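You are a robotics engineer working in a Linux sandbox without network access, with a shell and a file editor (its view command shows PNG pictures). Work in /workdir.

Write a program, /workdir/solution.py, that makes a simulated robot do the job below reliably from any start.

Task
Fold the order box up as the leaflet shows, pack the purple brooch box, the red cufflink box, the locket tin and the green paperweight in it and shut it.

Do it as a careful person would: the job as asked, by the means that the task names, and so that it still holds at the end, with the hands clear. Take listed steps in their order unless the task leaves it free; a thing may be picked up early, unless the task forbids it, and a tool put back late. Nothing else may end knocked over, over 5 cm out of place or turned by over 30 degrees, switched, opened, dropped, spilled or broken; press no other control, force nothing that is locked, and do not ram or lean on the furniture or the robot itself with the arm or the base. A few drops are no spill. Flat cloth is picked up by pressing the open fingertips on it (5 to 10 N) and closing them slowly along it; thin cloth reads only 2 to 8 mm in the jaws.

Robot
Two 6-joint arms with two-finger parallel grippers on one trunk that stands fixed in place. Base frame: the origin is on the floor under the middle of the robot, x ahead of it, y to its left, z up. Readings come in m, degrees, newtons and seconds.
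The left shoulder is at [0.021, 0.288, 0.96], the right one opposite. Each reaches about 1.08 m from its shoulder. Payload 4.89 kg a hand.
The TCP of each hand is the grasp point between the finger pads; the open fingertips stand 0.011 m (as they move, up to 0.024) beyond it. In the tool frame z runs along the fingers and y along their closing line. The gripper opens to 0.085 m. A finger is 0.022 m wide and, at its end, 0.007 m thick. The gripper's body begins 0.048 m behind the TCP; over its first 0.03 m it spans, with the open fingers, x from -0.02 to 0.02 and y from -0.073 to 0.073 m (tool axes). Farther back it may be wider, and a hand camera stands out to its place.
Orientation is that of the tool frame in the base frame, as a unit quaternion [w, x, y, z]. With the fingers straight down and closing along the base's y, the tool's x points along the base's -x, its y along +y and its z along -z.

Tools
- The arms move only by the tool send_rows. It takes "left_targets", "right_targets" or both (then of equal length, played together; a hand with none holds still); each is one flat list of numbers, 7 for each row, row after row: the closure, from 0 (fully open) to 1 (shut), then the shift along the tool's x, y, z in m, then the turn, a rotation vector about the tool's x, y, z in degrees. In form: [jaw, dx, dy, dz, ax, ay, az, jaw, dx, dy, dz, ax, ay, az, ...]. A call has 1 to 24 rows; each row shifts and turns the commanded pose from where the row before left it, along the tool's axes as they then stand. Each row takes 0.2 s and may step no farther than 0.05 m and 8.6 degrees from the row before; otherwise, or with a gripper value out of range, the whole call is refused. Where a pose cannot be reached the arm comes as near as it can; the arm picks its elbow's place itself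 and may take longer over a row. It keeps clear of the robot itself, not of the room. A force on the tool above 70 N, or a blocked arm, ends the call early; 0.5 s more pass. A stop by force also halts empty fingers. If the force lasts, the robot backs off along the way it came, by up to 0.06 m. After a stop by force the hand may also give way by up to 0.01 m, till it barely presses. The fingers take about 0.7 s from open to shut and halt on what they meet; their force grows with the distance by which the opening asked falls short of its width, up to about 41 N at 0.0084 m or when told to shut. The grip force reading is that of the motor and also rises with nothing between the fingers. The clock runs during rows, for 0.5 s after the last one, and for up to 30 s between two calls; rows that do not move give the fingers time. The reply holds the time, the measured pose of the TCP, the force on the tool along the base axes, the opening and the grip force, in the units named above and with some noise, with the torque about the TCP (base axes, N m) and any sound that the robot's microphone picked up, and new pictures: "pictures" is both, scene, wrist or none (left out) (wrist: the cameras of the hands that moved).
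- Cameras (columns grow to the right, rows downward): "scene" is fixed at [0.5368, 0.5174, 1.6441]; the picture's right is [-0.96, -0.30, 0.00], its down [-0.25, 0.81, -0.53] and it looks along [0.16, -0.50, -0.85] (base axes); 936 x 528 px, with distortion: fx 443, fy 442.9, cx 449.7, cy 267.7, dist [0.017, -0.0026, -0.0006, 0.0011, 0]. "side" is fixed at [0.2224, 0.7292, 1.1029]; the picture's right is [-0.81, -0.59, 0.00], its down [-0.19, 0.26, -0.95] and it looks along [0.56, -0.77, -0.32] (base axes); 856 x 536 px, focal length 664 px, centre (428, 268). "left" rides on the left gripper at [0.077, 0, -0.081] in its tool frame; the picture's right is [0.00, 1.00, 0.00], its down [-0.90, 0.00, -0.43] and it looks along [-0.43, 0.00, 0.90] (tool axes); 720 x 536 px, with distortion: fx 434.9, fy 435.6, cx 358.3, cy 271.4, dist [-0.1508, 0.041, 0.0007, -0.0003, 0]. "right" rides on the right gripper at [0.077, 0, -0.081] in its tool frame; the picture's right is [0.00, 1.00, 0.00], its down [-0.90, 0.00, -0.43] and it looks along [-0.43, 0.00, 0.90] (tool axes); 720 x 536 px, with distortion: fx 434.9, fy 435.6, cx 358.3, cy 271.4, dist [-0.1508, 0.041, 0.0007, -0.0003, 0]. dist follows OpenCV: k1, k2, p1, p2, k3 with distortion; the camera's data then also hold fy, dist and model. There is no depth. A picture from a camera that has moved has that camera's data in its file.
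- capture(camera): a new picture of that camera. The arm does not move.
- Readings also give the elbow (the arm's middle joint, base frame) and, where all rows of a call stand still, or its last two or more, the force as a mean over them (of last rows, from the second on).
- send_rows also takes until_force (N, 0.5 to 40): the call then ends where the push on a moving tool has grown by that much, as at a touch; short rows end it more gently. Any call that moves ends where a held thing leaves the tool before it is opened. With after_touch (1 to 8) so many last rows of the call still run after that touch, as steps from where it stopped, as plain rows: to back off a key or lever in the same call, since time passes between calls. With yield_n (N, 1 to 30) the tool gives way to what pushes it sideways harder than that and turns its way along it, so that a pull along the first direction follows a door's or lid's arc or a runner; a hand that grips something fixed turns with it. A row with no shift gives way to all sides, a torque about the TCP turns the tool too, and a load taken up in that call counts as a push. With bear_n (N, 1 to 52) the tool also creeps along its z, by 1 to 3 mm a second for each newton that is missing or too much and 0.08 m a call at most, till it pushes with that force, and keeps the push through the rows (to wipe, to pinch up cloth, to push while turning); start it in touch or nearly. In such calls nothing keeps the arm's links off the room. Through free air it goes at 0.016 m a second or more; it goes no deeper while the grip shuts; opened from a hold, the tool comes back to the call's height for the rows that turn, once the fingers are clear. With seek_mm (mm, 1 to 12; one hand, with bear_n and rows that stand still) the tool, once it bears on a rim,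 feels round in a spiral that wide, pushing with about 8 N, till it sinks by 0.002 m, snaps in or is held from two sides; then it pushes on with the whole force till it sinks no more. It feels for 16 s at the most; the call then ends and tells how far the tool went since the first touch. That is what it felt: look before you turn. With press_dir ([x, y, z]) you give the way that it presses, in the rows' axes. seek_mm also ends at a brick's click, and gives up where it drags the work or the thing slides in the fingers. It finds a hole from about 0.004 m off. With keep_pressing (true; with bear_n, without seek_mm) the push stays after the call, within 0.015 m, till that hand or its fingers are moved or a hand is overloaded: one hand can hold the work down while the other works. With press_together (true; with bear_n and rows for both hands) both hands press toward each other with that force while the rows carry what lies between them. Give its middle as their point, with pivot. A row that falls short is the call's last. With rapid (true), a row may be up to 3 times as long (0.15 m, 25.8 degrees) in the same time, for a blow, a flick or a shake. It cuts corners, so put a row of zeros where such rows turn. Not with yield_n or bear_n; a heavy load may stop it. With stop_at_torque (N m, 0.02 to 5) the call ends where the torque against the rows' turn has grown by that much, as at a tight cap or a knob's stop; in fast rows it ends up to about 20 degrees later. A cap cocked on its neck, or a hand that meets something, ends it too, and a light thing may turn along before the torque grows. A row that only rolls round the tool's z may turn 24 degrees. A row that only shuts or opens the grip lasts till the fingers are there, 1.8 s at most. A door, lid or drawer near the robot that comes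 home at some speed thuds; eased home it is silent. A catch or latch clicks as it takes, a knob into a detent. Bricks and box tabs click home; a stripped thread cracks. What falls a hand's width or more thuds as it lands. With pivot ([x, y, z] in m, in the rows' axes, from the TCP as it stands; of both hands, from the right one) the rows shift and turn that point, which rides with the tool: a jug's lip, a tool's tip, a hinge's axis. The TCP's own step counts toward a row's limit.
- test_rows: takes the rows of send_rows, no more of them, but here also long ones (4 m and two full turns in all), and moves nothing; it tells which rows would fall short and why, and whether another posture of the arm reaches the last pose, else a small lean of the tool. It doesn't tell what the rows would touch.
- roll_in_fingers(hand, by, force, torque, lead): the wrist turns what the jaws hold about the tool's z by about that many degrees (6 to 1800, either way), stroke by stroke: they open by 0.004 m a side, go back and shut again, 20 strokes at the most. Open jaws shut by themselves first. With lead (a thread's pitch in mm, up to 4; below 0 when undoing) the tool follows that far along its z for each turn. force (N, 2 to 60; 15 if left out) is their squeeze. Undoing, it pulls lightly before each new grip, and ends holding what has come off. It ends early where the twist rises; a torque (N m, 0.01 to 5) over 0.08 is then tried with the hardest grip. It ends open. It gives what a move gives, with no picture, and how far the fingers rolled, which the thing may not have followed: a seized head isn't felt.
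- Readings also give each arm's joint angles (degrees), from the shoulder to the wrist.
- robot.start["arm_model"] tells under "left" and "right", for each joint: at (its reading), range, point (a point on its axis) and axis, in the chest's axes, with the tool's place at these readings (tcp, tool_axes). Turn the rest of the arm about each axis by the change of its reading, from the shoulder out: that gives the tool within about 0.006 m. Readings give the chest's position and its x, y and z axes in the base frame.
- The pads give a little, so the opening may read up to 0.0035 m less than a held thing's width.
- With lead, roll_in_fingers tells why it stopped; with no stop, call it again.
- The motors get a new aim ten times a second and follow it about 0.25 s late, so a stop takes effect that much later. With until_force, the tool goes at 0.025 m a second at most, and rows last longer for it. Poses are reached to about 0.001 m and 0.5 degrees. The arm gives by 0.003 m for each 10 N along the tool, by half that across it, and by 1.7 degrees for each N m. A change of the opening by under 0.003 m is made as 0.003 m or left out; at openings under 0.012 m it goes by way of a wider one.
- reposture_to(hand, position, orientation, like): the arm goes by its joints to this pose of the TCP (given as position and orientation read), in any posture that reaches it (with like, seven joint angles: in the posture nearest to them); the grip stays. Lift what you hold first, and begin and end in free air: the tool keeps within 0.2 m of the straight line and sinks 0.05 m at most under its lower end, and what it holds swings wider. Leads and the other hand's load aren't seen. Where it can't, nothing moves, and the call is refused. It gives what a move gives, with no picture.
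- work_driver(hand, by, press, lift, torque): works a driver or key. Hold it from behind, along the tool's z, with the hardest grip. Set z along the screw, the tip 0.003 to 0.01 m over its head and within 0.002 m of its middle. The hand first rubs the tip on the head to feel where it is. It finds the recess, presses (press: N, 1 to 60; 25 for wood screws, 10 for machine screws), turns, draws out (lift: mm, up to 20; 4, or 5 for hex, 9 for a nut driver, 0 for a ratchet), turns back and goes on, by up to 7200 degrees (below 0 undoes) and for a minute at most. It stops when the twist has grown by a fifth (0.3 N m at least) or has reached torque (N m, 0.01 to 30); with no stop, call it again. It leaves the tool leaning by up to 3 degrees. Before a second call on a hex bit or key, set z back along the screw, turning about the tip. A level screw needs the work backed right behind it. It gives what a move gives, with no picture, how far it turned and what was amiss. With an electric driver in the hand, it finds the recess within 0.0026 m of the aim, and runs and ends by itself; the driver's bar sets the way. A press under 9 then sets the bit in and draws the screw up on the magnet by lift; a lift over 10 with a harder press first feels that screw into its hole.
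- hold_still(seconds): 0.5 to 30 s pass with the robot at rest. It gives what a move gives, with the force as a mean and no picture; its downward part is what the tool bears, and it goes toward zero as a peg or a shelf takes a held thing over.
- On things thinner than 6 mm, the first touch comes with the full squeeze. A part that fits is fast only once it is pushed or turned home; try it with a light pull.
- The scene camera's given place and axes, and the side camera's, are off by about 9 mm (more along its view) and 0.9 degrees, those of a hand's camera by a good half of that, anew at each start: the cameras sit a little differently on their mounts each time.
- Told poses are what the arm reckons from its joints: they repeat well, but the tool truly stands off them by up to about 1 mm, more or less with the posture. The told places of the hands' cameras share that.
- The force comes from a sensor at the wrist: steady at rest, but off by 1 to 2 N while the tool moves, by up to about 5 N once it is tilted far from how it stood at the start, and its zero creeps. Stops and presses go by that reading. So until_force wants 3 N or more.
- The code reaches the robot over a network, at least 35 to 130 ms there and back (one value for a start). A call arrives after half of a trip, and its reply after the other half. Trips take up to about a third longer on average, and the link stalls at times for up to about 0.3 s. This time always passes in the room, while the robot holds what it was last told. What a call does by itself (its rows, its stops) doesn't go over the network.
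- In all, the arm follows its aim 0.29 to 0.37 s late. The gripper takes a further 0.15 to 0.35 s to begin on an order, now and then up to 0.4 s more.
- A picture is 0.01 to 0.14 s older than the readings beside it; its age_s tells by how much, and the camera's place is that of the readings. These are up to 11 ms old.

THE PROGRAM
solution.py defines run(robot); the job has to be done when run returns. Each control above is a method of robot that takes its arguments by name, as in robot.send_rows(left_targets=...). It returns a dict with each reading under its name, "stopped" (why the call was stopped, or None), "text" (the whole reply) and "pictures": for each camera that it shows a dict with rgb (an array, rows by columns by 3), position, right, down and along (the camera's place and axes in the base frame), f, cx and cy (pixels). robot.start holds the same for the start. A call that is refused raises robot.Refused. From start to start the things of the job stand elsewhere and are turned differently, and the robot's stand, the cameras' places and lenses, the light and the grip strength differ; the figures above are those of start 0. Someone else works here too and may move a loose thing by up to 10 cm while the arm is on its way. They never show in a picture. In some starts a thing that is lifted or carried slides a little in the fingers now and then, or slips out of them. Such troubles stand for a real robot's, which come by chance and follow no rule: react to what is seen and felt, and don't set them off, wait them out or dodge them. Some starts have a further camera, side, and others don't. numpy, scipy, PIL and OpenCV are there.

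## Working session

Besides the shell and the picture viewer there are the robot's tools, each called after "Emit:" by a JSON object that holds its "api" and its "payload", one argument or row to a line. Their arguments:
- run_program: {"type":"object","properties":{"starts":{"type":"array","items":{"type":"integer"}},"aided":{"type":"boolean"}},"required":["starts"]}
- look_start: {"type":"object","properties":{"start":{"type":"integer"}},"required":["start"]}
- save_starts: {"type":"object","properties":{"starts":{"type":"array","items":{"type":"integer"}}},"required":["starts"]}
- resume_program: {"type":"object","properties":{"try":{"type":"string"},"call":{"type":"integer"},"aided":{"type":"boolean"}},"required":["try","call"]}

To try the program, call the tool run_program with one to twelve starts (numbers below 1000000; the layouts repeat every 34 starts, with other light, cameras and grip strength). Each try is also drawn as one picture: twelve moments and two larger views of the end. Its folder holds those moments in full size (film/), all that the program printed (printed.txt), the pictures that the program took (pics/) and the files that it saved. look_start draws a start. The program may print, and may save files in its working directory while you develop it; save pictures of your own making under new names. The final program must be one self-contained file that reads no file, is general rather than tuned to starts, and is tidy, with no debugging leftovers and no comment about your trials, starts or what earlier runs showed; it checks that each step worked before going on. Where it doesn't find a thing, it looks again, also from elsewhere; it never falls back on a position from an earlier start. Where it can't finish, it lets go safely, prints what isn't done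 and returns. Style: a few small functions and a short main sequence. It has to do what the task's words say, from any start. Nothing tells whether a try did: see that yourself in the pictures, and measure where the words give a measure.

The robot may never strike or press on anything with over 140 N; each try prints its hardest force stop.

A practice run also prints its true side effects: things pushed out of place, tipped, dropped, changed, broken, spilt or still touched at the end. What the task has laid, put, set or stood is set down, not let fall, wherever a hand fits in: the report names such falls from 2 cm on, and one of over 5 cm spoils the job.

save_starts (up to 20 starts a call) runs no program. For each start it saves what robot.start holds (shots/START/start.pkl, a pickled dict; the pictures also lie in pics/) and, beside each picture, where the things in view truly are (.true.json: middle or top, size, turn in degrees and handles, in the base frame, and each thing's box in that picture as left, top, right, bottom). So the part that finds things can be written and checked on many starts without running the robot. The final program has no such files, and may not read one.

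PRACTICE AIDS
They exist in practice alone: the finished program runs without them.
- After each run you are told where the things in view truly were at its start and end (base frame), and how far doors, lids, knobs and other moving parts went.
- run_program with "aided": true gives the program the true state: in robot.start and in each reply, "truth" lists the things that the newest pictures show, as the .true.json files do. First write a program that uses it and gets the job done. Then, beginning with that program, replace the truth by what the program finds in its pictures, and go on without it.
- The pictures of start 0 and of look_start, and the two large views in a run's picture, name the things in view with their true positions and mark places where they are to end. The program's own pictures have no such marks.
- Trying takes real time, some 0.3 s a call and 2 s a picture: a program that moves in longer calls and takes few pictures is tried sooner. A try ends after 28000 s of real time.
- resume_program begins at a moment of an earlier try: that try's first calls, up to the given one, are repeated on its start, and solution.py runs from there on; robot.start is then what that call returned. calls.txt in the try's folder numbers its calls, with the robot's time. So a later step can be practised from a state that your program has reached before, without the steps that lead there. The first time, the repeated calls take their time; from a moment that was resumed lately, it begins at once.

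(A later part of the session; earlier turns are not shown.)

Emit:
{"api": "run_program", "payload": {
  "starts": [205,206,207,209]
}}

```text
start 205: the program ran to its end; ended at 738 s after 287 calls; force stops 0; side effects: none; picture: runs/061_start205/film.png
truly, at the start (base frame, m): order box middle [0.755, 0.154, 0.741], turned -21.0 degrees; purple brooch box middle [0.745, -0.241, 0.762], turned 113.0 degrees; order box inside top [0.755, 0.155, 0.743], turned -21.0 degrees; red cufflink box middle [0.801, -0.127, 0.762], turned 103.0 degrees; locket tin middle [0.716, -0.156, 0.761], turned 109.0 degrees; green paperweight middle [0.83, -0.212, 0.762], turned 109.0 degrees; order box left side middle [0.643, 0.196, 0.741], turned to 0.0 degrees (shut 90.0, open 0.0); order box left front ear middle [0.604, 0.091, 0.741], turned to -0.0 degrees (shut 90.0, open 0.0); order box left back ear middle [0.683, 0.299, 0.741], turned to 0.0 degrees (shut 90.0, open 0.0); order box front wall middle [0.715, 0.05, 0.741], turned to -0.0 degrees (shut 90.0, open 0.0); order box back wall middle [0.794, 0.258, 0.741], turned to -0.0 degrees (shut 90.0, open 0.0); order box left lid wing middle [0.731, 0.399, 0.741], turned to 0.0 degrees (shut 90.0, open 0.0); order box wall top middle [0.705, 0.024, 0.741], turned to -0.0 degrees (shut 90.0, open 0.0); brown project board middle [0.773, -0.184, 0.746], turned 109.0 degrees; order box inner wall middle [0.696, -0.002, 0.741], turned to -0.0 degrees (shut 90.0, open 0.0); order box lid middle [0.832, 0.357, 0.741], turned to 0.0 degrees (shut 90.0, open 0.0)
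truly, at the end (base frame, m): order box middle [0.691, 0.121, 0.741], turned -1.0 degrees; purple brooch box middle [0.658, 0.159, 0.753], turned 89.0 degrees; order box inside top [0.691, 0.122, 0.743], turned -1.0 degrees; red cufflink box middle [0.658, 0.095, 0.753], turned 89.0 degrees; locket tin middle [0.724, 0.094, 0.752], turned 119.0 degrees; green paperweight middle [0.725, 0.155, 0.753], turned 123.0 degrees; order box left lid wing middle [0.604, 0.127, 0.769], turned to 96.8 degrees (shut 90.0, open 0.0); order box left side middle [0.597, 0.123, 0.766], turned to 91.0 degrees (shut 90.0, open 0.0); order box left back ear middle [0.626, 0.205, 0.765], turned to 89.6 degrees (shut 90.0, open 0.0); order box left front ear middle [0.625, 0.039, 0.766], turned to 89.6 degrees (shut 90.0, open 0.0); order box lid middle [0.691, 0.128, 0.788], turned to 94.1 degrees (shut 90.0, open 0.0); order box wall top middle [0.69, 0.037, 0.791], turned to 87.0 degrees (shut 90.0, open 0.0); order box back wall middle [0.693, 0.208, 0.766], turned to 87.6 degrees (shut 90.0, open 0.0); order box lid flap middle [0.69, 0.045, 0.766], turned to 85.7 degrees (shut 90.0, open 0.0); order box inner wall middle [0.69, 0.041, 0.767], turned to 92.1 degrees (shut 90.0, open 0.0); order box front wall middle [0.69, 0.034, 0.766], turned to 89.4 degrees (shut 90.0, open 0.0)
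truly, parts that move: order box left side turns from 90 (shut) to 0 (open) degrees: 0 at the start, 0 to 155.1 on the way, 91 at the end; order box left front ear turns from 90 (shut) to 0 (open) degrees: -0 at the start, -60 to 159.9 on the way, 89.6 at the end; order box left back ear turns from 90 (shut) to 0 (open) degrees: 0 at the start, -60 to 161 on the way, 89.6 at the end; order box front wall turns from 90 (shut) to 0 (open) degrees: -0 at the start, -0.3 to 90.5 on the way, 89.4 at the end; order box back wall turns from 90 (shut) to 0 (open) degrees: -0 at the start, -0.3 to 90.6 on the way, 87.6 at the end; order box left lid wing turns from 90 (shut) to 0 (open) degrees: 0 at the start, -0.1 to 162.6 on the way, 96.8 at the end; order box wall top turns from 90 (shut) to 0 (open) degrees: -0 at the start, -0.3 to 98.2 on the way, 87 at the end; order box inner wall turns from 90 (shut) to 0 (open) degrees: -0 at the start, -0 to 104.6 on the way, 92.1 at the end
The box is folded, packed and shut.

start 206: the program ran to its end; ended at 772 s after 287 calls; force stops 0; side effects: none; picture: runs/061_start206/film.png
truly, at the start (base frame, m): order box middle [0.798, 0.184, 0.741], turned 36.0 degrees; purple brooch box middle [0.911, -0.249, 0.762], turned 162.0 degrees; order box inside top [0.797, 0.185, 0.743], turned 36.0 degrees; red cufflink box middle [0.861, -0.131, 0.762], turned 152.0 degrees; locket tin middle [0.827, -0.215, 0.761], turned 158.0 degrees; green paperweight middle [0.945, -0.165, 0.762], turned 158.0 degrees; order box left lid wing middle [0.58, 0.297, 0.741], turned to 0.0 degrees (shut 90.0, open 0.0); order box left back ear middle [0.637, 0.203, 0.741], turned to 0.0 degrees (shut 90.0, open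 0.0); order box lid middle [0.67, 0.359, 0.741], turned to -0.0 degrees (shut 90.0, open 0.0); order box back wall middle [0.733, 0.273, 0.741], turned to -0.0 degrees (shut 90.0, open 0.0); order box left side middle [0.702, 0.113, 0.741], turned to 0.0 degrees (shut 90.0, open 0.0); order box lid flap middle [0.61, 0.441, 0.741], turned to 0.0 degrees (shut 90.0, open 0.0); order box right lid wing middle [0.756, 0.426, 0.741], turned to 0.0 degrees (shut 90.0, open 0.0); order box right back ear middle [0.829, 0.343, 0.741], turned to 0.0 degrees (shut 90.0, open 0.0); order box left front ear middle [0.769, 0.023, 0.741], turned to -0.0 degrees (shut 90.0, open 0.0); order box right side middle [0.895, 0.254, 0.741], turned to 0.0 degrees (shut 90.0, open 0.0)
truly, at the end (base frame, m): order box middle [0.742, 0.039, 0.741], turned 0.0 degrees; purple brooch box middle [0.71, 0.075, 0.753], turned 180.0 degrees; order box inside top [0.742, 0.041, 0.743], turned 0.0 degrees; red cufflink box middle [0.709, 0.014, 0.753], turned -90.0 degrees; locket tin middle [0.776, 0.012, 0.752], turned 174.0 degrees; green paperweight middle [0.776, 0.073, 0.753], turned 173.0 degrees; order box left lid wing middle [0.655, 0.043, 0.772], turned to 97.9 degrees (shut 90.0, open 0.0); order box left side middle [0.648, 0.039, 0.766], turned to 91.0 degrees (shut 90.0, open 0.0); order box left back ear middle [0.676, 0.123, 0.765], turned to 89.5 degrees (shut 90.0, open 0.0); order box left front ear middle [0.677, -0.044, 0.766], turned to 89.6 degrees (shut 90.0, open 0.0); order box lid middle [0.742, 0.046, 0.79], turned to 92.6 degrees (shut 90.0, open 0.0); order box wall top middle [0.742, -0.044, 0.791], turned to 83.8 degrees (shut 90.0, open 0.0); order box lid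 flap middle [0.742, -0.036, 0.77], turned to 87.1 degrees (shut 90.0, open 0.0); order box inner wall middle [0.742, -0.04, 0.767], turned to 95.4 degrees (shut 90.0, open 0.0); order box back wall middle [0.742, 0.127, 0.766], turned to 87.4 degrees (shut 90.0, open 0.0); order box front wall middle [0.742, -0.047, 0.766], turned to 89.5 degrees (shut 90.0, open 0.0)
truly, parts that move: order box left lid wing turns from 90 (shut) to 0 (open) degrees: 0 at the start, -0.3 to 165 on the way, 97.9 at the end; order box left back ear turns from 90 (shut) to 0 (open) degrees: 0 at the start, -68.3 to 162.3 on the way, 89.5 at the end; order box lid turns from 90 (shut) to 0 (open) degrees: -0 at the start, -0.8 to 92.6 on the way, 92.6 at the end; order box back wall turns from 90 (shut) to 0 (open) degrees: -0 at the start, -0 to 90.6 on the way, 87.4 at the end; order box left side turns from 90 (shut) to 0 (open) degrees: 0 at the start, 0 to 157.6 on the way, 91 at the end; order box lid flap turns from 90 (shut) to 0 (open) degrees: 0 at the start, 0 to 98.2 on the way, 87.1 at the end; order box right lid wing turns from 90 (shut) to 0 (open) degrees: 0 at the start, 0 to 164.2 on the way, 97.4 at the end; order box right back ear turns from 90 (shut) to 0 (open) degrees: 0 at the start, -61.7 to 161.8 on the way, 89.5 at the end
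The box is folded, packed and shut.

start 207: the program ran to its end; ended at 770 s after 301 calls; force stops 0; side effects: none; picture: runs/061_start207/film.png
truly, at the start (base frame, m): order box middle [0.788, 0.172, 0.741], turned 18.0 degrees; purple brooch box middle [0.774, -0.12, 0.762], turned 16.0 degrees; order box inside top [0.788, 0.174, 0.743], turned 18.0 degrees; red cufflink box middle [0.881, -0.189, 0.762], turned 6.0 degrees; locket tin middle [0.862, -0.101, 0.761], turned 12.0 degrees; green paperweight middle [0.793, -0.208, 0.762], turned 12.0 degrees; order box left back ear middle [0.641, 0.241, 0.741], turned to 0.0 degrees (shut 90.0, open 0.0); order box left side middle [0.675, 0.136, 0.741], turned to 0.0 degrees (shut 90.0, open 0.0); order box left lid wing middle [0.617, 0.348, 0.741], turned to 0.0 degrees (shut 90.0, open 0.0); order box back wall middle [0.754, 0.278, 0.741], turned to -0.0 degrees (shut 90.0, open 0.0); order box left front ear middle [0.71, 0.029, 0.741], turned to -0.0 degrees (shut 90.0, open 0.0); order box lid middle [0.721, 0.379, 0.741], turned to -0.0 degrees (shut 90.0, open 0.0); order box front wall middle [0.823, 0.067, 0.741], turned to -0.0 degrees (shut 90.0, open 0.0); order box wall top middle [0.831, 0.04, 0.741], turned to -0.0 degrees (shut 90.0, open 0.0); order box lid flap middle [0.69, 0.476, 0.741], turned to 0.0 degrees (shut 90.0, open 0.0); order box right back ear middle [0.867, 0.315, 0.741], turned to 0.0 degrees (shut 90.0, open 0.0)
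truly, at the end (base frame, m): order box middle [0.738, 0.064, 0.741], turned -1.0 degrees; purple brooch box middle [0.706, 0.101, 0.753], turned 0.0 degrees; order box inside top [0.738, 0.066, 0.743], turned -1.0 degrees; red cufflink box middle [0.705, 0.04, 0.753], turned 89.0 degrees; locket tin middle [0.774, 0.038, 0.752], turned 26.0 degrees; green paperweight middle [0.773, 0.099, 0.753], turned 26.0 degrees; order box left lid wing middle [0.65, 0.069, 0.771], turned to 96.4 degrees (shut 90.0, open 0.0); order box left side middle [0.644, 0.065, 0.766], turned to 91.0 degrees (shut 90.0, open 0.0); order box left back ear middle [0.672, 0.148, 0.765], turned to 89.6 degrees (shut 90.0, open 0.0); order box left front ear middle [0.672, -0.019, 0.766], turned to 89.6 degrees (shut 90.0, open 0.0); order box lid middle [0.738, 0.071, 0.79], turned to 92.8 degrees (shut 90.0, open 0.0); order box wall top middle [0.737, -0.02, 0.791], turned to 84.2 degrees (shut 90.0, open 0.0); order box lid flap middle [0.737, -0.011, 0.77], turned to 86.9 degrees (shut 90.0, open 0.0); order box inner wall middle [0.737, -0.016, 0.767], turned to 94.9 degrees (shut 90.0, open 0.0); order box back wall middle [0.739, 0.152, 0.766], turned to 87.5 degrees (shut 90.0, open 0.0); order box front wall middle [0.737, -0.023, 0.766], turned to 89.4 degrees (shut 90.0, open 0.0)
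truly, parts that move: order box left back ear turns from 90 (shut) to 0 (open) degrees: 0 at the start, -63.7 to 162.1 on the way, 89.6 at the end; order box left side turns from 90 (shut) to 0 (open) degrees: 0 at the start, -0.1 to 156.2 on the way, 91 at the end; order box left lid wing turns from 90 (shut) to 0 (open) degrees: 0 at the start, -0.1 to 162 on the way, 96.4 at the end; order box back wall turns from 90 (shut) to 0 (open) degrees: -0 at the start, -0.1 to 90.7 on the way, 87.5 at the end; order box left front ear turns from 90 (shut) to 0 (open) degrees: -0 at the start, -63.8 to 159.6 on the way, 89.6 at the end; order box lid turns from 90 (shut) to 0 (open) degrees: -0 at the start, -1 to 92.8 on the way, 92.8 at the end; order box front wall turns from 90 (shut) to 0 (open) degrees: -0 at the start, -0.3 to 90.5 on the way, 89.4 at the end; order box wall top turns from 90 (shut) to 0 (open) degrees: -0 at the start, -0.3 to 97.9 on the way, 84.2 at the end
The box is folded, packed and shut.

start 209: the program ran to its end; ended at 739 s after 284 calls; force stops 0; side effects: none; picture: runs/061_start209/film.png
truly, at the start (base frame, m): order box middle [0.826, 0.175, 0.741], turned 13.0 degrees; purple brooch box middle [0.779, -0.261, 0.762], turned 148.0 degrees; order box inside top [0.825, 0.177, 0.743], turned 13.0 degrees; red cufflink box middle [0.759, -0.135, 0.762], turned 138.0 degrees; locket tin middle [0.706, -0.208, 0.761], turned 144.0 degrees; green paperweight middle [0.832, -0.188, 0.762], turned 144.0 degrees; order box left side middle [0.71, 0.148, 0.741], turned to 0.0 degrees (shut 90.0, open 0.0); order box left back ear middle [0.685, 0.256, 0.741], turned to 0.0 degrees (shut 90.0, open 0.0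); order box back wall middle [0.8, 0.284, 0.741], turned to -0.0 degrees (shut 90.0, open 0.0); brown project board middle [0.769, -0.198, 0.746], turned 144.0 degrees; order box left lid wing middle [0.669, 0.365, 0.741], turned to 0.0 degrees (shut 90.0, open 0.0); order box left front ear middle [0.735, 0.039, 0.741], turned to -0.0 degrees (shut 90.0, open 0.0); order box lid middle [0.776, 0.387, 0.741], turned to 0.0 degrees (shut 90.0, open 0.0); order box front wall middle [0.851, 0.067, 0.741], turned to -0.0 degrees (shut 90.0, open 0.0); order box wall top middle [0.857, 0.04, 0.741], turned to -0.0 degrees (shut 90.0, open 0.0); order box inner wall middle [0.863, 0.013, 0.741], turned to -0.0 degrees (shut 90.0, open 0.0)
truly, at the end (base frame, m): order box middle [0.742, 0.044, 0.741], turned -1.0 degrees; purple brooch box middle [0.71, 0.08, 0.753], turned 179.0 degrees; order box inside top [0.742, 0.045, 0.743], turned -1.0 degrees; red cufflink box middle [0.709, 0.017, 0.753], turned 89.0 degrees; locket tin middle [0.775, 0.015, 0.752], turned 160.0 degrees; green paperweight middle [0.777, 0.077, 0.753], turned 156.0 degrees; order box left lid wing middle [0.654, 0.05, 0.77], turned to 98.1 degrees (shut 90.0, open 0.0); order box left side middle [0.648, 0.046, 0.766], turned to 91.2 degrees (shut 90.0, open 0.0); order box left back ear middle [0.677, 0.129, 0.765], turned to 89.5 degrees (shut 90.0, open 0.0); order box left front ear middle [0.675, -0.038, 0.765], turned to 89.6 degrees (shut 90.0, open 0.0); order box lid middle [0.742, 0.051, 0.789], turned to 93.6 degrees (shut 90.0, open 0.0); order box wall top middle [0.74, -0.04, 0.791], turned to 85.8 degrees (shut 90.0, open 0.0); order box lid flap middle [0.74, -0.032, 0.767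], turned to 86.1 degrees (shut 90.0, open 0.0); order box inner wall middle [0.74, -0.036, 0.767], turned to 93.4 degrees (shut 90.0, open 0.0); order box back wall middle [0.744, 0.131, 0.766], turned to 87.5 degrees (shut 90.0, open 0.0); order box front wall middle [0.74, -0.043, 0.766], turned to 89.4 degrees (shut 90.0, open 0.0)
truly, parts that move: order box left side turns from 90 (shut) to 0 (open) degrees: 0 at the start, -0.1 to 153.7 on the way, 91.2 at the end; order box left back ear turns from 90 (shut) to 0 (open) degrees: 0 at the start, -55.2 to 160.1 on the way, 89.5 at the end; order box back wall turns from 90 (shut) to 0 (open) degrees: -0 at the start, -0.1 to 90.6 on the way, 87.5 at the end; order box left lid wing turns from 90 (shut) to 0 (open) degrees: 0 at the start, -0.1 to 165.3 on the way, 98.1 at the end; order box left front ear turns from 90 (shut) to 0 (open) degrees: -0 at the start, -55.3 to 158.6 on the way, 89.6 at the end; order box lid turns from 90 (shut) to 0 (open) degrees: 0 at the start, -0.9 to 93.6 on the way, 93.6 at the end; order box front wall turns from 90 (shut) to 0 (open) degrees: -0 at the start, -0.3 to 90.5 on the way, 89.4 at the end; order box wall top turns from 90 (shut) to 0 (open) degrees: -0 at the start, -0.5 to 98.4 on the way, 85.8 at the end
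The box is folded, packed and shut.
```

Emit:
{"api": "run_program", "payload": {
  "starts": [215,216,222,230]
}}

```text
start 215: the program ran to its end; ended at 730 s after 275 calls; force stops 0; side effects: none; picture: runs/062_start215/film.png
truly, at the start (base frame, m): order box middle [0.754, 0.038, 0.741], turned -7.0 degrees; purple brooch box middle [0.681, -0.35, 0.762], turned 50.0 degrees; order box inside top [0.754, 0.04, 0.743], turned -7.0 degrees; red cufflink box middle [0.808, -0.348, 0.762], turned 40.0 degrees; locket tin middle [0.743, -0.285, 0.761], turned 46.0 degrees; green paperweight middle [0.745, -0.412, 0.762], turned 46.0 degrees; order box left back ear middle [0.649, 0.162, 0.741], turned to 0.0 degrees (shut 90.0, open 0.0); order box left side middle [0.635, 0.052, 0.741], turned to 0.0 degrees (shut 90.0, open 0.0); order box left lid wing middle [0.672, 0.27, 0.741], turned to 0.0 degrees (shut 90.0, open 0.0); order box back wall middle [0.767, 0.149, 0.741], turned to -0.0 degrees (shut 90.0, open 0.0); order box left front ear middle [0.622, -0.059, 0.741], turned to -0.0 degrees (shut 90.0, open 0.0); order box lid middle [0.779, 0.254, 0.741], turned to 0.0 degrees (shut 90.0, open 0.0); brown project board middle [0.744, -0.349, 0.746], turned 46.0 degrees; order box front wall middle [0.741, -0.072, 0.741], turned to -0.0 degrees (shut 90.0, open 0.0); order box lid flap middle [0.791, 0.355, 0.741], turned to 0.0 degrees (shut 90.0, open 0.0); order box wall top middle [0.737, -0.1, 0.741], turned to -0.0 degrees (shut 90.0, open 0.0)
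truly, at the end (base frame, m): order box middle [0.689, 0.106, 0.741], turned 0.0 degrees; purple brooch box middle [0.654, 0.141, 0.753], turned 90.0 degrees; order box inside top [0.689, 0.108, 0.743], turned 0.0 degrees; red cufflink box middle [0.655, 0.079, 0.753], turned 90.0 degrees; locket tin middle [0.722, 0.078, 0.752], turned 61.0 degrees; green paperweight middle [0.721, 0.14, 0.753], turned 59.0 degrees; order box left lid wing middle [0.6, 0.111, 0.771], turned to 95.6 degrees (shut 90.0, open 0.0); order box left side middle [0.594, 0.107, 0.766], turned to 91.0 degrees (shut 90.0, open 0.0); brown project board middle [0.744, -0.349, 0.746], turned 46.0 degrees; order box left back ear middle [0.622, 0.19, 0.765], turned to 89.5 degrees (shut 90.0, open 0.0); order box left front ear middle [0.623, 0.023, 0.766], turned to 89.6 degrees (shut 90.0, open 0.0); order box lid middle [0.689, 0.113, 0.79], turned to 93.1 degrees (shut 90.0, open 0.0); order box wall top middle [0.688, 0.023, 0.791], turned to 86.0 degrees (shut 90.0, open 0.0); order box lid flap middle [0.688, 0.031, 0.769], turned to 86.6 degrees (shut 90.0, open 0.0); order box inner wall middle [0.688, 0.027, 0.767], turned to 93.1 degrees (shut 90.0, open 0.0); order box back wall middle [0.689, 0.194, 0.766], turned to 87.5 degrees (shut 90.0, open 0.0)
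truly, parts that move: order box left back ear turns from 90 (shut) to 0 (open) degrees: 0 at the start, -56.6 to 163.9 on the way, 89.5 at the end; order box left side turns from 90 (shut) to 0 (open) degrees: 0 at the start, 0 to 154.1 on the way, 91 at the end; order box left lid wing turns from 90 (shut) to 0 (open) degrees: 0 at the start, -0.1 to 161.3 on the way, 95.6 at the end; order box back wall turns from 90 (shut) to 0 (open) degrees: -0 at the start, -0 to 90.6 on the way, 87.5 at the end; order box left front ear turns from 90 (shut) to 0 (open) degrees: -0 at the start, -56.7 to 159.3 on the way, 89.6 at the end; order box lid turns from 90 (shut) to 0 (open) degrees: 0 at the start, -0.8 to 93.1 on the way, 93.1 at the end; order box front wall turns from 90 (shut) to 0 (open) degrees: -0 at the start, -0.3 to 90.5 on the way, 89.4 at the end; order box lid flap turns from 90 (shut) to 0 (open) degrees: 0 at the start, 0 to 98.4 on the way, 86.6 at the end
The box is folded, packed and shut.

start 216: the program ran to its end; ended at 743 s after 276 calls; force stops 0; side effects: none; picture: runs/062_start216/film.png
truly, at the start (base frame, m): order box middle [0.831, 0.215, 0.741], turned -7.0 degrees; purple brooch box middle [0.806, -0.209, 0.762], turned -136.0 degrees; order box inside top [0.831, 0.216, 0.743], turned -7.0 degrees; red cufflink box middle [0.679, -0.197, 0.762], turned -146.0 degrees; locket tin middle [0.737, -0.267, 0.761], turned -140.0 degrees; green paperweight middle [0.749, -0.14, 0.762], turned -140.0 degrees; order box left side middle [0.712, 0.23, 0.741], turned to 0.0 degrees (shut 90.0, open 0.0); order box left back ear middle [0.726, 0.339, 0.741], turned to 0.0 degrees (shut 90.0, open 0.0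); brown project board middle [0.743, -0.203, 0.746], turned -140.0 degrees; order box left front ear middle [0.699, 0.118, 0.741], turned to -0.0 degrees (shut 90.0, open 0.0); order box back wall middle [0.844, 0.325, 0.741], turned to -0.0 degrees (shut 90.0, open 0.0); order box left lid wing middle [0.75, 0.447, 0.741], turned to 0.0 degrees (shut 90.0, open 0.0); order box front wall middle [0.817, 0.104, 0.741], turned to -0.0 degrees (shut 90.0, open 0.0); order box lid middle [0.857, 0.43, 0.741], turned to 0.0 degrees (shut 90.0, open 0.0); order box wall top middle [0.813, 0.077, 0.741], turned to -0.0 degrees (shut 90.0, open 0.0); order box inner wall middle [0.81, 0.05, 0.741], turned to -0.0 degrees (shut 90.0, open 0.0)
truly, at the end (base frame, m): order box middle [0.687, 0.135, 0.741], turned 1.0 degrees; purple brooch box middle [0.654, 0.17, 0.753], turned -89.0 degrees; order box inside top [0.687, 0.137, 0.743], turned 1.0 degrees; red cufflink box middle [0.655, 0.108, 0.753], turned -89.0 degrees; locket tin middle [0.721, 0.108, 0.752], turned -125.0 degrees; green paperweight middle [0.721, 0.17, 0.753], turned -122.0 degrees; order box left lid wing middle [0.6, 0.138, 0.771], turned to 97.2 degrees (shut 90.0, open 0.0); order box left side middle [0.593, 0.134, 0.766], turned to 91.1 degrees (shut 90.0, open 0.0); order box left back ear middle [0.62, 0.218, 0.765], turned to 89.5 degrees (shut 90.0, open 0.0); order box left front ear middle [0.624, 0.051, 0.765], turned to 89.6 degrees (shut 90.0, open 0.0); order box lid middle [0.687, 0.143, 0.79], turned to 93.2 degrees (shut 90.0, open 0.0); order box wall top middle [0.689, 0.052, 0.791], turned to 86.1 degrees (shut 90.0, open 0.0); brown project board middle [0.743, -0.203, 0.746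], turned -140.0 degrees; order box lid flap middle [0.689, 0.06, 0.768], turned to 86.5 degrees (shut 90.0, open 0.0); order box inner wall middle [0.689, 0.056, 0.767], turned to 93.0 degrees (shut 90.0, open 0.0); order box back wall middle [0.686, 0.223, 0.766], turned to 87.5 degrees (shut 90.0, open 0.0)
truly, parts that move: order box left side turns from 90 (shut) to 0 (open) degrees: 0 at the start, 0 to 153.6 on the way, 91.1 at the end; order box left back ear turns from 90 (shut) to 0 (open) degrees: 0 at the start, -55 to 162.9 on the way, 89.5 at the end; order box left front ear turns from 90 (shut) to 0 (open) degrees: -0 at the start, -55 to 161.5 on the way, 89.6 at the end; order box back wall turns from 90 (shut) to 0 (open) degrees: -0 at the start, -0.4 to 90.6 on the way, 87.5 at the end; order box left lid wing turns from 90 (shut) to 0 (open) degrees: 0 at the start, -0.5 to 163.9 on the way, 97.2 at the end; order box front wall turns from 90 (shut) to 0 (open) degrees: -0 at the start, -0.4 to 90.6 on the way, 89.4 at the end; order box lid turns from 90 (shut) to 0 (open) degrees: 0 at the start, -0.8 to 93.2 on the way, 93.2 at the end; order box wall top turns from 90 (shut) to 0 (open) degrees: -0 at the start, -0.4 to 98.4 on the way, 86.1 at the end
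The box is folded, packed and shut.

start 222: the program ran to its end; ended at 732 s after 287 calls; force stops 0; side effects: none; picture: runs/062_start222/film.png
truly, at the start (base frame, m): order box middle [0.779, 0.373, 0.741], turned -4.0 degrees; purple brooch box middle [0.745, -0.195, 0.762], turned 113.0 degrees; order box inside top [0.779, 0.375, 0.743], turned -4.0 degrees; red cufflink box middle [0.802, -0.081, 0.762], turned 103.0 degrees; locket tin middle [0.716, -0.11, 0.761], turned 109.0 degrees; green paperweight middle [0.83, -0.166, 0.762], turned 109.0 degrees; order box left front ear middle [0.653, 0.268, 0.741], turned to -0.0 degrees (shut 90.0, open 0.0); order box left side middle [0.66, 0.381, 0.741], turned to 0.0 degrees (shut 90.0, open 0.0); order box left back ear middle [0.667, 0.491, 0.741], turned to 0.0 degrees (shut 90.0, open 0.0); order box front wall middle [0.772, 0.262, 0.741], turned to -0.0 degrees (shut 90.0, open 0.0); order box wall top middle [0.77, 0.234, 0.741], turned to -0.0 degrees (shut 90.0, open 0.0); order box inner wall middle [0.769, 0.207, 0.741], turned to -0.0 degrees (shut 90.0, open 0.0); brown project board middle [0.773, -0.138, 0.746], turned 109.0 degrees; order box back wall middle [0.786, 0.484, 0.741], turned to -0.0 degrees (shut 90.0, open 0.0); order box left lid wing middle [0.684, 0.6, 0.741], turned to 0.0 degrees (shut 90.0, open 0.0); order box right front ear middle [0.891, 0.254, 0.741], turned to -0.0 degrees (shut 90.0, open 0.0)
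truly, at the end (base frame, m): order box middle [0.739, 0.094, 0.741], turned 2.0 degrees; purple brooch box middle [0.703, 0.132, 0.753], turned 93.0 degrees; order box inside top [0.739, 0.096, 0.743], turned 2.0 degrees; red cufflink box middle [0.706, 0.07, 0.753], turned 93.0 degrees; locket tin middle [0.774, 0.072, 0.752], turned 126.0 degrees; green paperweight middle [0.769, 0.134, 0.753], turned 124.0 degrees; order box left lid wing middle [0.651, 0.095, 0.771], turned to 96.6 degrees (shut 90.0, open 0.0); order box left side middle [0.645, 0.091, 0.766], turned to 90.5 degrees (shut 90.0, open 0.0); order box left back ear middle [0.669, 0.175, 0.766], turned to 89.5 degrees (shut 90.0, open 0.0); order box left front ear middle [0.677, 0.009, 0.766], turned to 89.6 degrees (shut 90.0, open 0.0); order box lid middle [0.738, 0.102, 0.79], turned to 92.9 degrees (shut 90.0, open 0.0); order box wall top middle [0.742, 0.011, 0.791], turned to 85.1 degrees (shut 90.0, open 0.0); order box lid flap middle [0.741, 0.019, 0.769], turned to 86.7 degrees (shut 90.0, open 0.0); order box inner wall middle [0.742, 0.015, 0.767], turned to 94.0 degrees (shut 90.0, open 0.0); order box back wall middle [0.735, 0.182, 0.766], turned to 87.5 degrees (shut 90.0, open 0.0); order box front wall middle [0.742, 0.008, 0.766], turned to 89.4 degrees (shut 90.0, open 0.0)
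truly, parts that move: order box left front ear turns from 90 (shut) to 0 (open) degrees: -0 at the start, -61.6 to 160.5 on the way, 89.6 at the end; order box left side turns from 90 (shut) to 0 (open) degrees: 0 at the start, -0.2 to 155.6 on the way, 90.5 at the end; order box left back ear turns from 90 (shut) to 0 (open) degrees: 0 at the start, -61.6 to 164 on the way, 89.5 at the end; order box front wall turns from 90 (shut) to 0 (open) degrees: -0 at the start, -0.3 to 90.5 on the way, 89.4 at the end; order box wall top turns from 90 (shut) to 0 (open) degrees: -0 at the start, -0.3 to 98.6 on the way, 85.1 at the end; order box inner wall turns from 90 (shut) to 0 (open) degrees: -0 at the start, -0 to 108.4 on the way, 94 at the end; order box back wall turns from 90 (shut) to 0 (open) degrees: -0 at the start, -0.4 to 90.6 on the way, 87.5 at the end; order box left lid wing turns from 90 (shut) to 0 (open) degrees: 0 at the start, -0.3 to 162.5 on the way, 96.6 at the end
The box is folded, packed and shut.

start 230: the program ran to its end; ended at 753 s after 287 calls; force stops 0; side effects: none; picture: runs/062_start230/film.png
truly, at the start (base frame, m): order box middle [0.725, 0.084, 0.741], turned 14.0 degrees; purple brooch box middle [0.823, -0.158, 0.762], turned -55.0 degrees; order box inside top [0.724, 0.086, 0.743], turned 14.0 degrees; red cufflink box middle [0.792, -0.281, 0.762], turned -65.0 degrees; locket tin middle [0.869, -0.235, 0.761], turned -59.0 degrees; green paperweight middle [0.746, -0.204, 0.762], turned -59.0 degrees; order box left back ear middle [0.582, 0.162, 0.741], turned to 0.0 degrees (shut 90.0, open 0.0); order box left side middle [0.609, 0.054, 0.741], turned to 0.0 degrees (shut 90.0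, open 0.0); order box left lid wing middle [0.564, 0.27, 0.741], turned to 0.0 degrees (shut 90.0, open 0.0); order box back wall middle [0.697, 0.192, 0.741], turned to -0.0 degrees (shut 90.0, open 0.0); brown project board middle [0.807, -0.22, 0.746], turned -59.0 degrees; order box lid middle [0.671, 0.294, 0.741], turned to -0.0 degrees (shut 90.0, open 0.0); order box left front ear middle [0.637, -0.055, 0.741], turned to -0.0 degrees (shut 90.0, open 0.0); order box front wall middle [0.752, -0.024, 0.741], turned to -0.0 degrees (shut 90.0, open 0.0); order box inner wall middle [0.766, -0.077, 0.741], turned to -0.0 degrees (shut 90.0, open 0.0); order box lid flap middle [0.646, 0.393, 0.741], turned to 0.0 degrees (shut 90.0, open 0.0)
truly, at the end (base frame, m): order box middle [0.692, 0.109, 0.741], turned 1.0 degrees; purple brooch box middle [0.656, 0.145, 0.753], turned 2.0 degrees; order box inside top [0.692, 0.111, 0.743], turned 1.0 degrees; red cufflink box middle [0.658, 0.082, 0.753], turned -89.0 degrees; locket tin middle [0.726, 0.083, 0.752], turned -45.0 degrees; green paperweight middle [0.723, 0.145, 0.753], turned -41.0 degrees; order box left lid wing middle [0.604, 0.112, 0.77], turned to 97.3 degrees (shut 90.0, open 0.0); order box left side middle [0.598, 0.108, 0.766], turned to 90.8 degrees (shut 90.0, open 0.0); order box left back ear middle [0.623, 0.192, 0.766], turned to 89.5 degrees (shut 90.0, open 0.0); order box left front ear middle [0.628, 0.025, 0.766], turned to 89.6 degrees (shut 90.0, open 0.0); order box lid middle [0.692, 0.116, 0.789], turned to 93.3 degrees (shut 90.0, open 0.0); order box wall top middle [0.693, 0.026, 0.791], turned to 86.6 degrees (shut 90.0, open 0.0); order box lid flap middle [0.693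, 0.034, 0.768], turned to 86.3 degrees (shut 90.0, open 0.0); order box inner wall middle [0.693, 0.03, 0.767], turned to 92.5 degrees (shut 90.0, open 0.0); order box back wall middle [0.69, 0.197, 0.766], turned to 87.5 degrees (shut 90.0, open 0.0); order box front wall middle [0.693, 0.023, 0.766], turned to 89.4 degrees (shut 90.0, open 0.0)
truly, parts that move: order box left back ear turns from 90 (shut) to 0 (open) degrees: 0 at the start, -62 to 164 on the way, 89.5 at the end; order box left side turns from 90 (shut) to 0 (open) degrees: 0 at the start, -0.1 to 155.7 on the way, 90.8 at the end; order box left lid wing turns from 90 (shut) to 0 (open) degrees: 0 at the start, -0.1 to 163.9 on the way, 97.3 at the end; order box back wall turns from 90 (shut) to 0 (open) degrees: -0 at the start, -0.1 to 90.6 on the way, 87.5 at the end; order box lid turns from 90 (shut) to 0 (open) degrees: -0 at the start, -0.8 to 93.3 on the way, 93.3 at the end; order box left front ear turns from 90 (shut) to 0 (open) degrees: -0 at the start, -62 to 161.5 on the way, 89.6 at the end; order box front wall turns from 90 (shut) to 0 (open) degrees: -0 at the start, -0.4 to 90.5 on the way, 89.4 at the end; order box inner wall turns from 90 (shut) to 0 (open) degrees: -0 at the start, -0 to 105.1 on the way, 92.5 at the end
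The box is folded, packed and shut.
```

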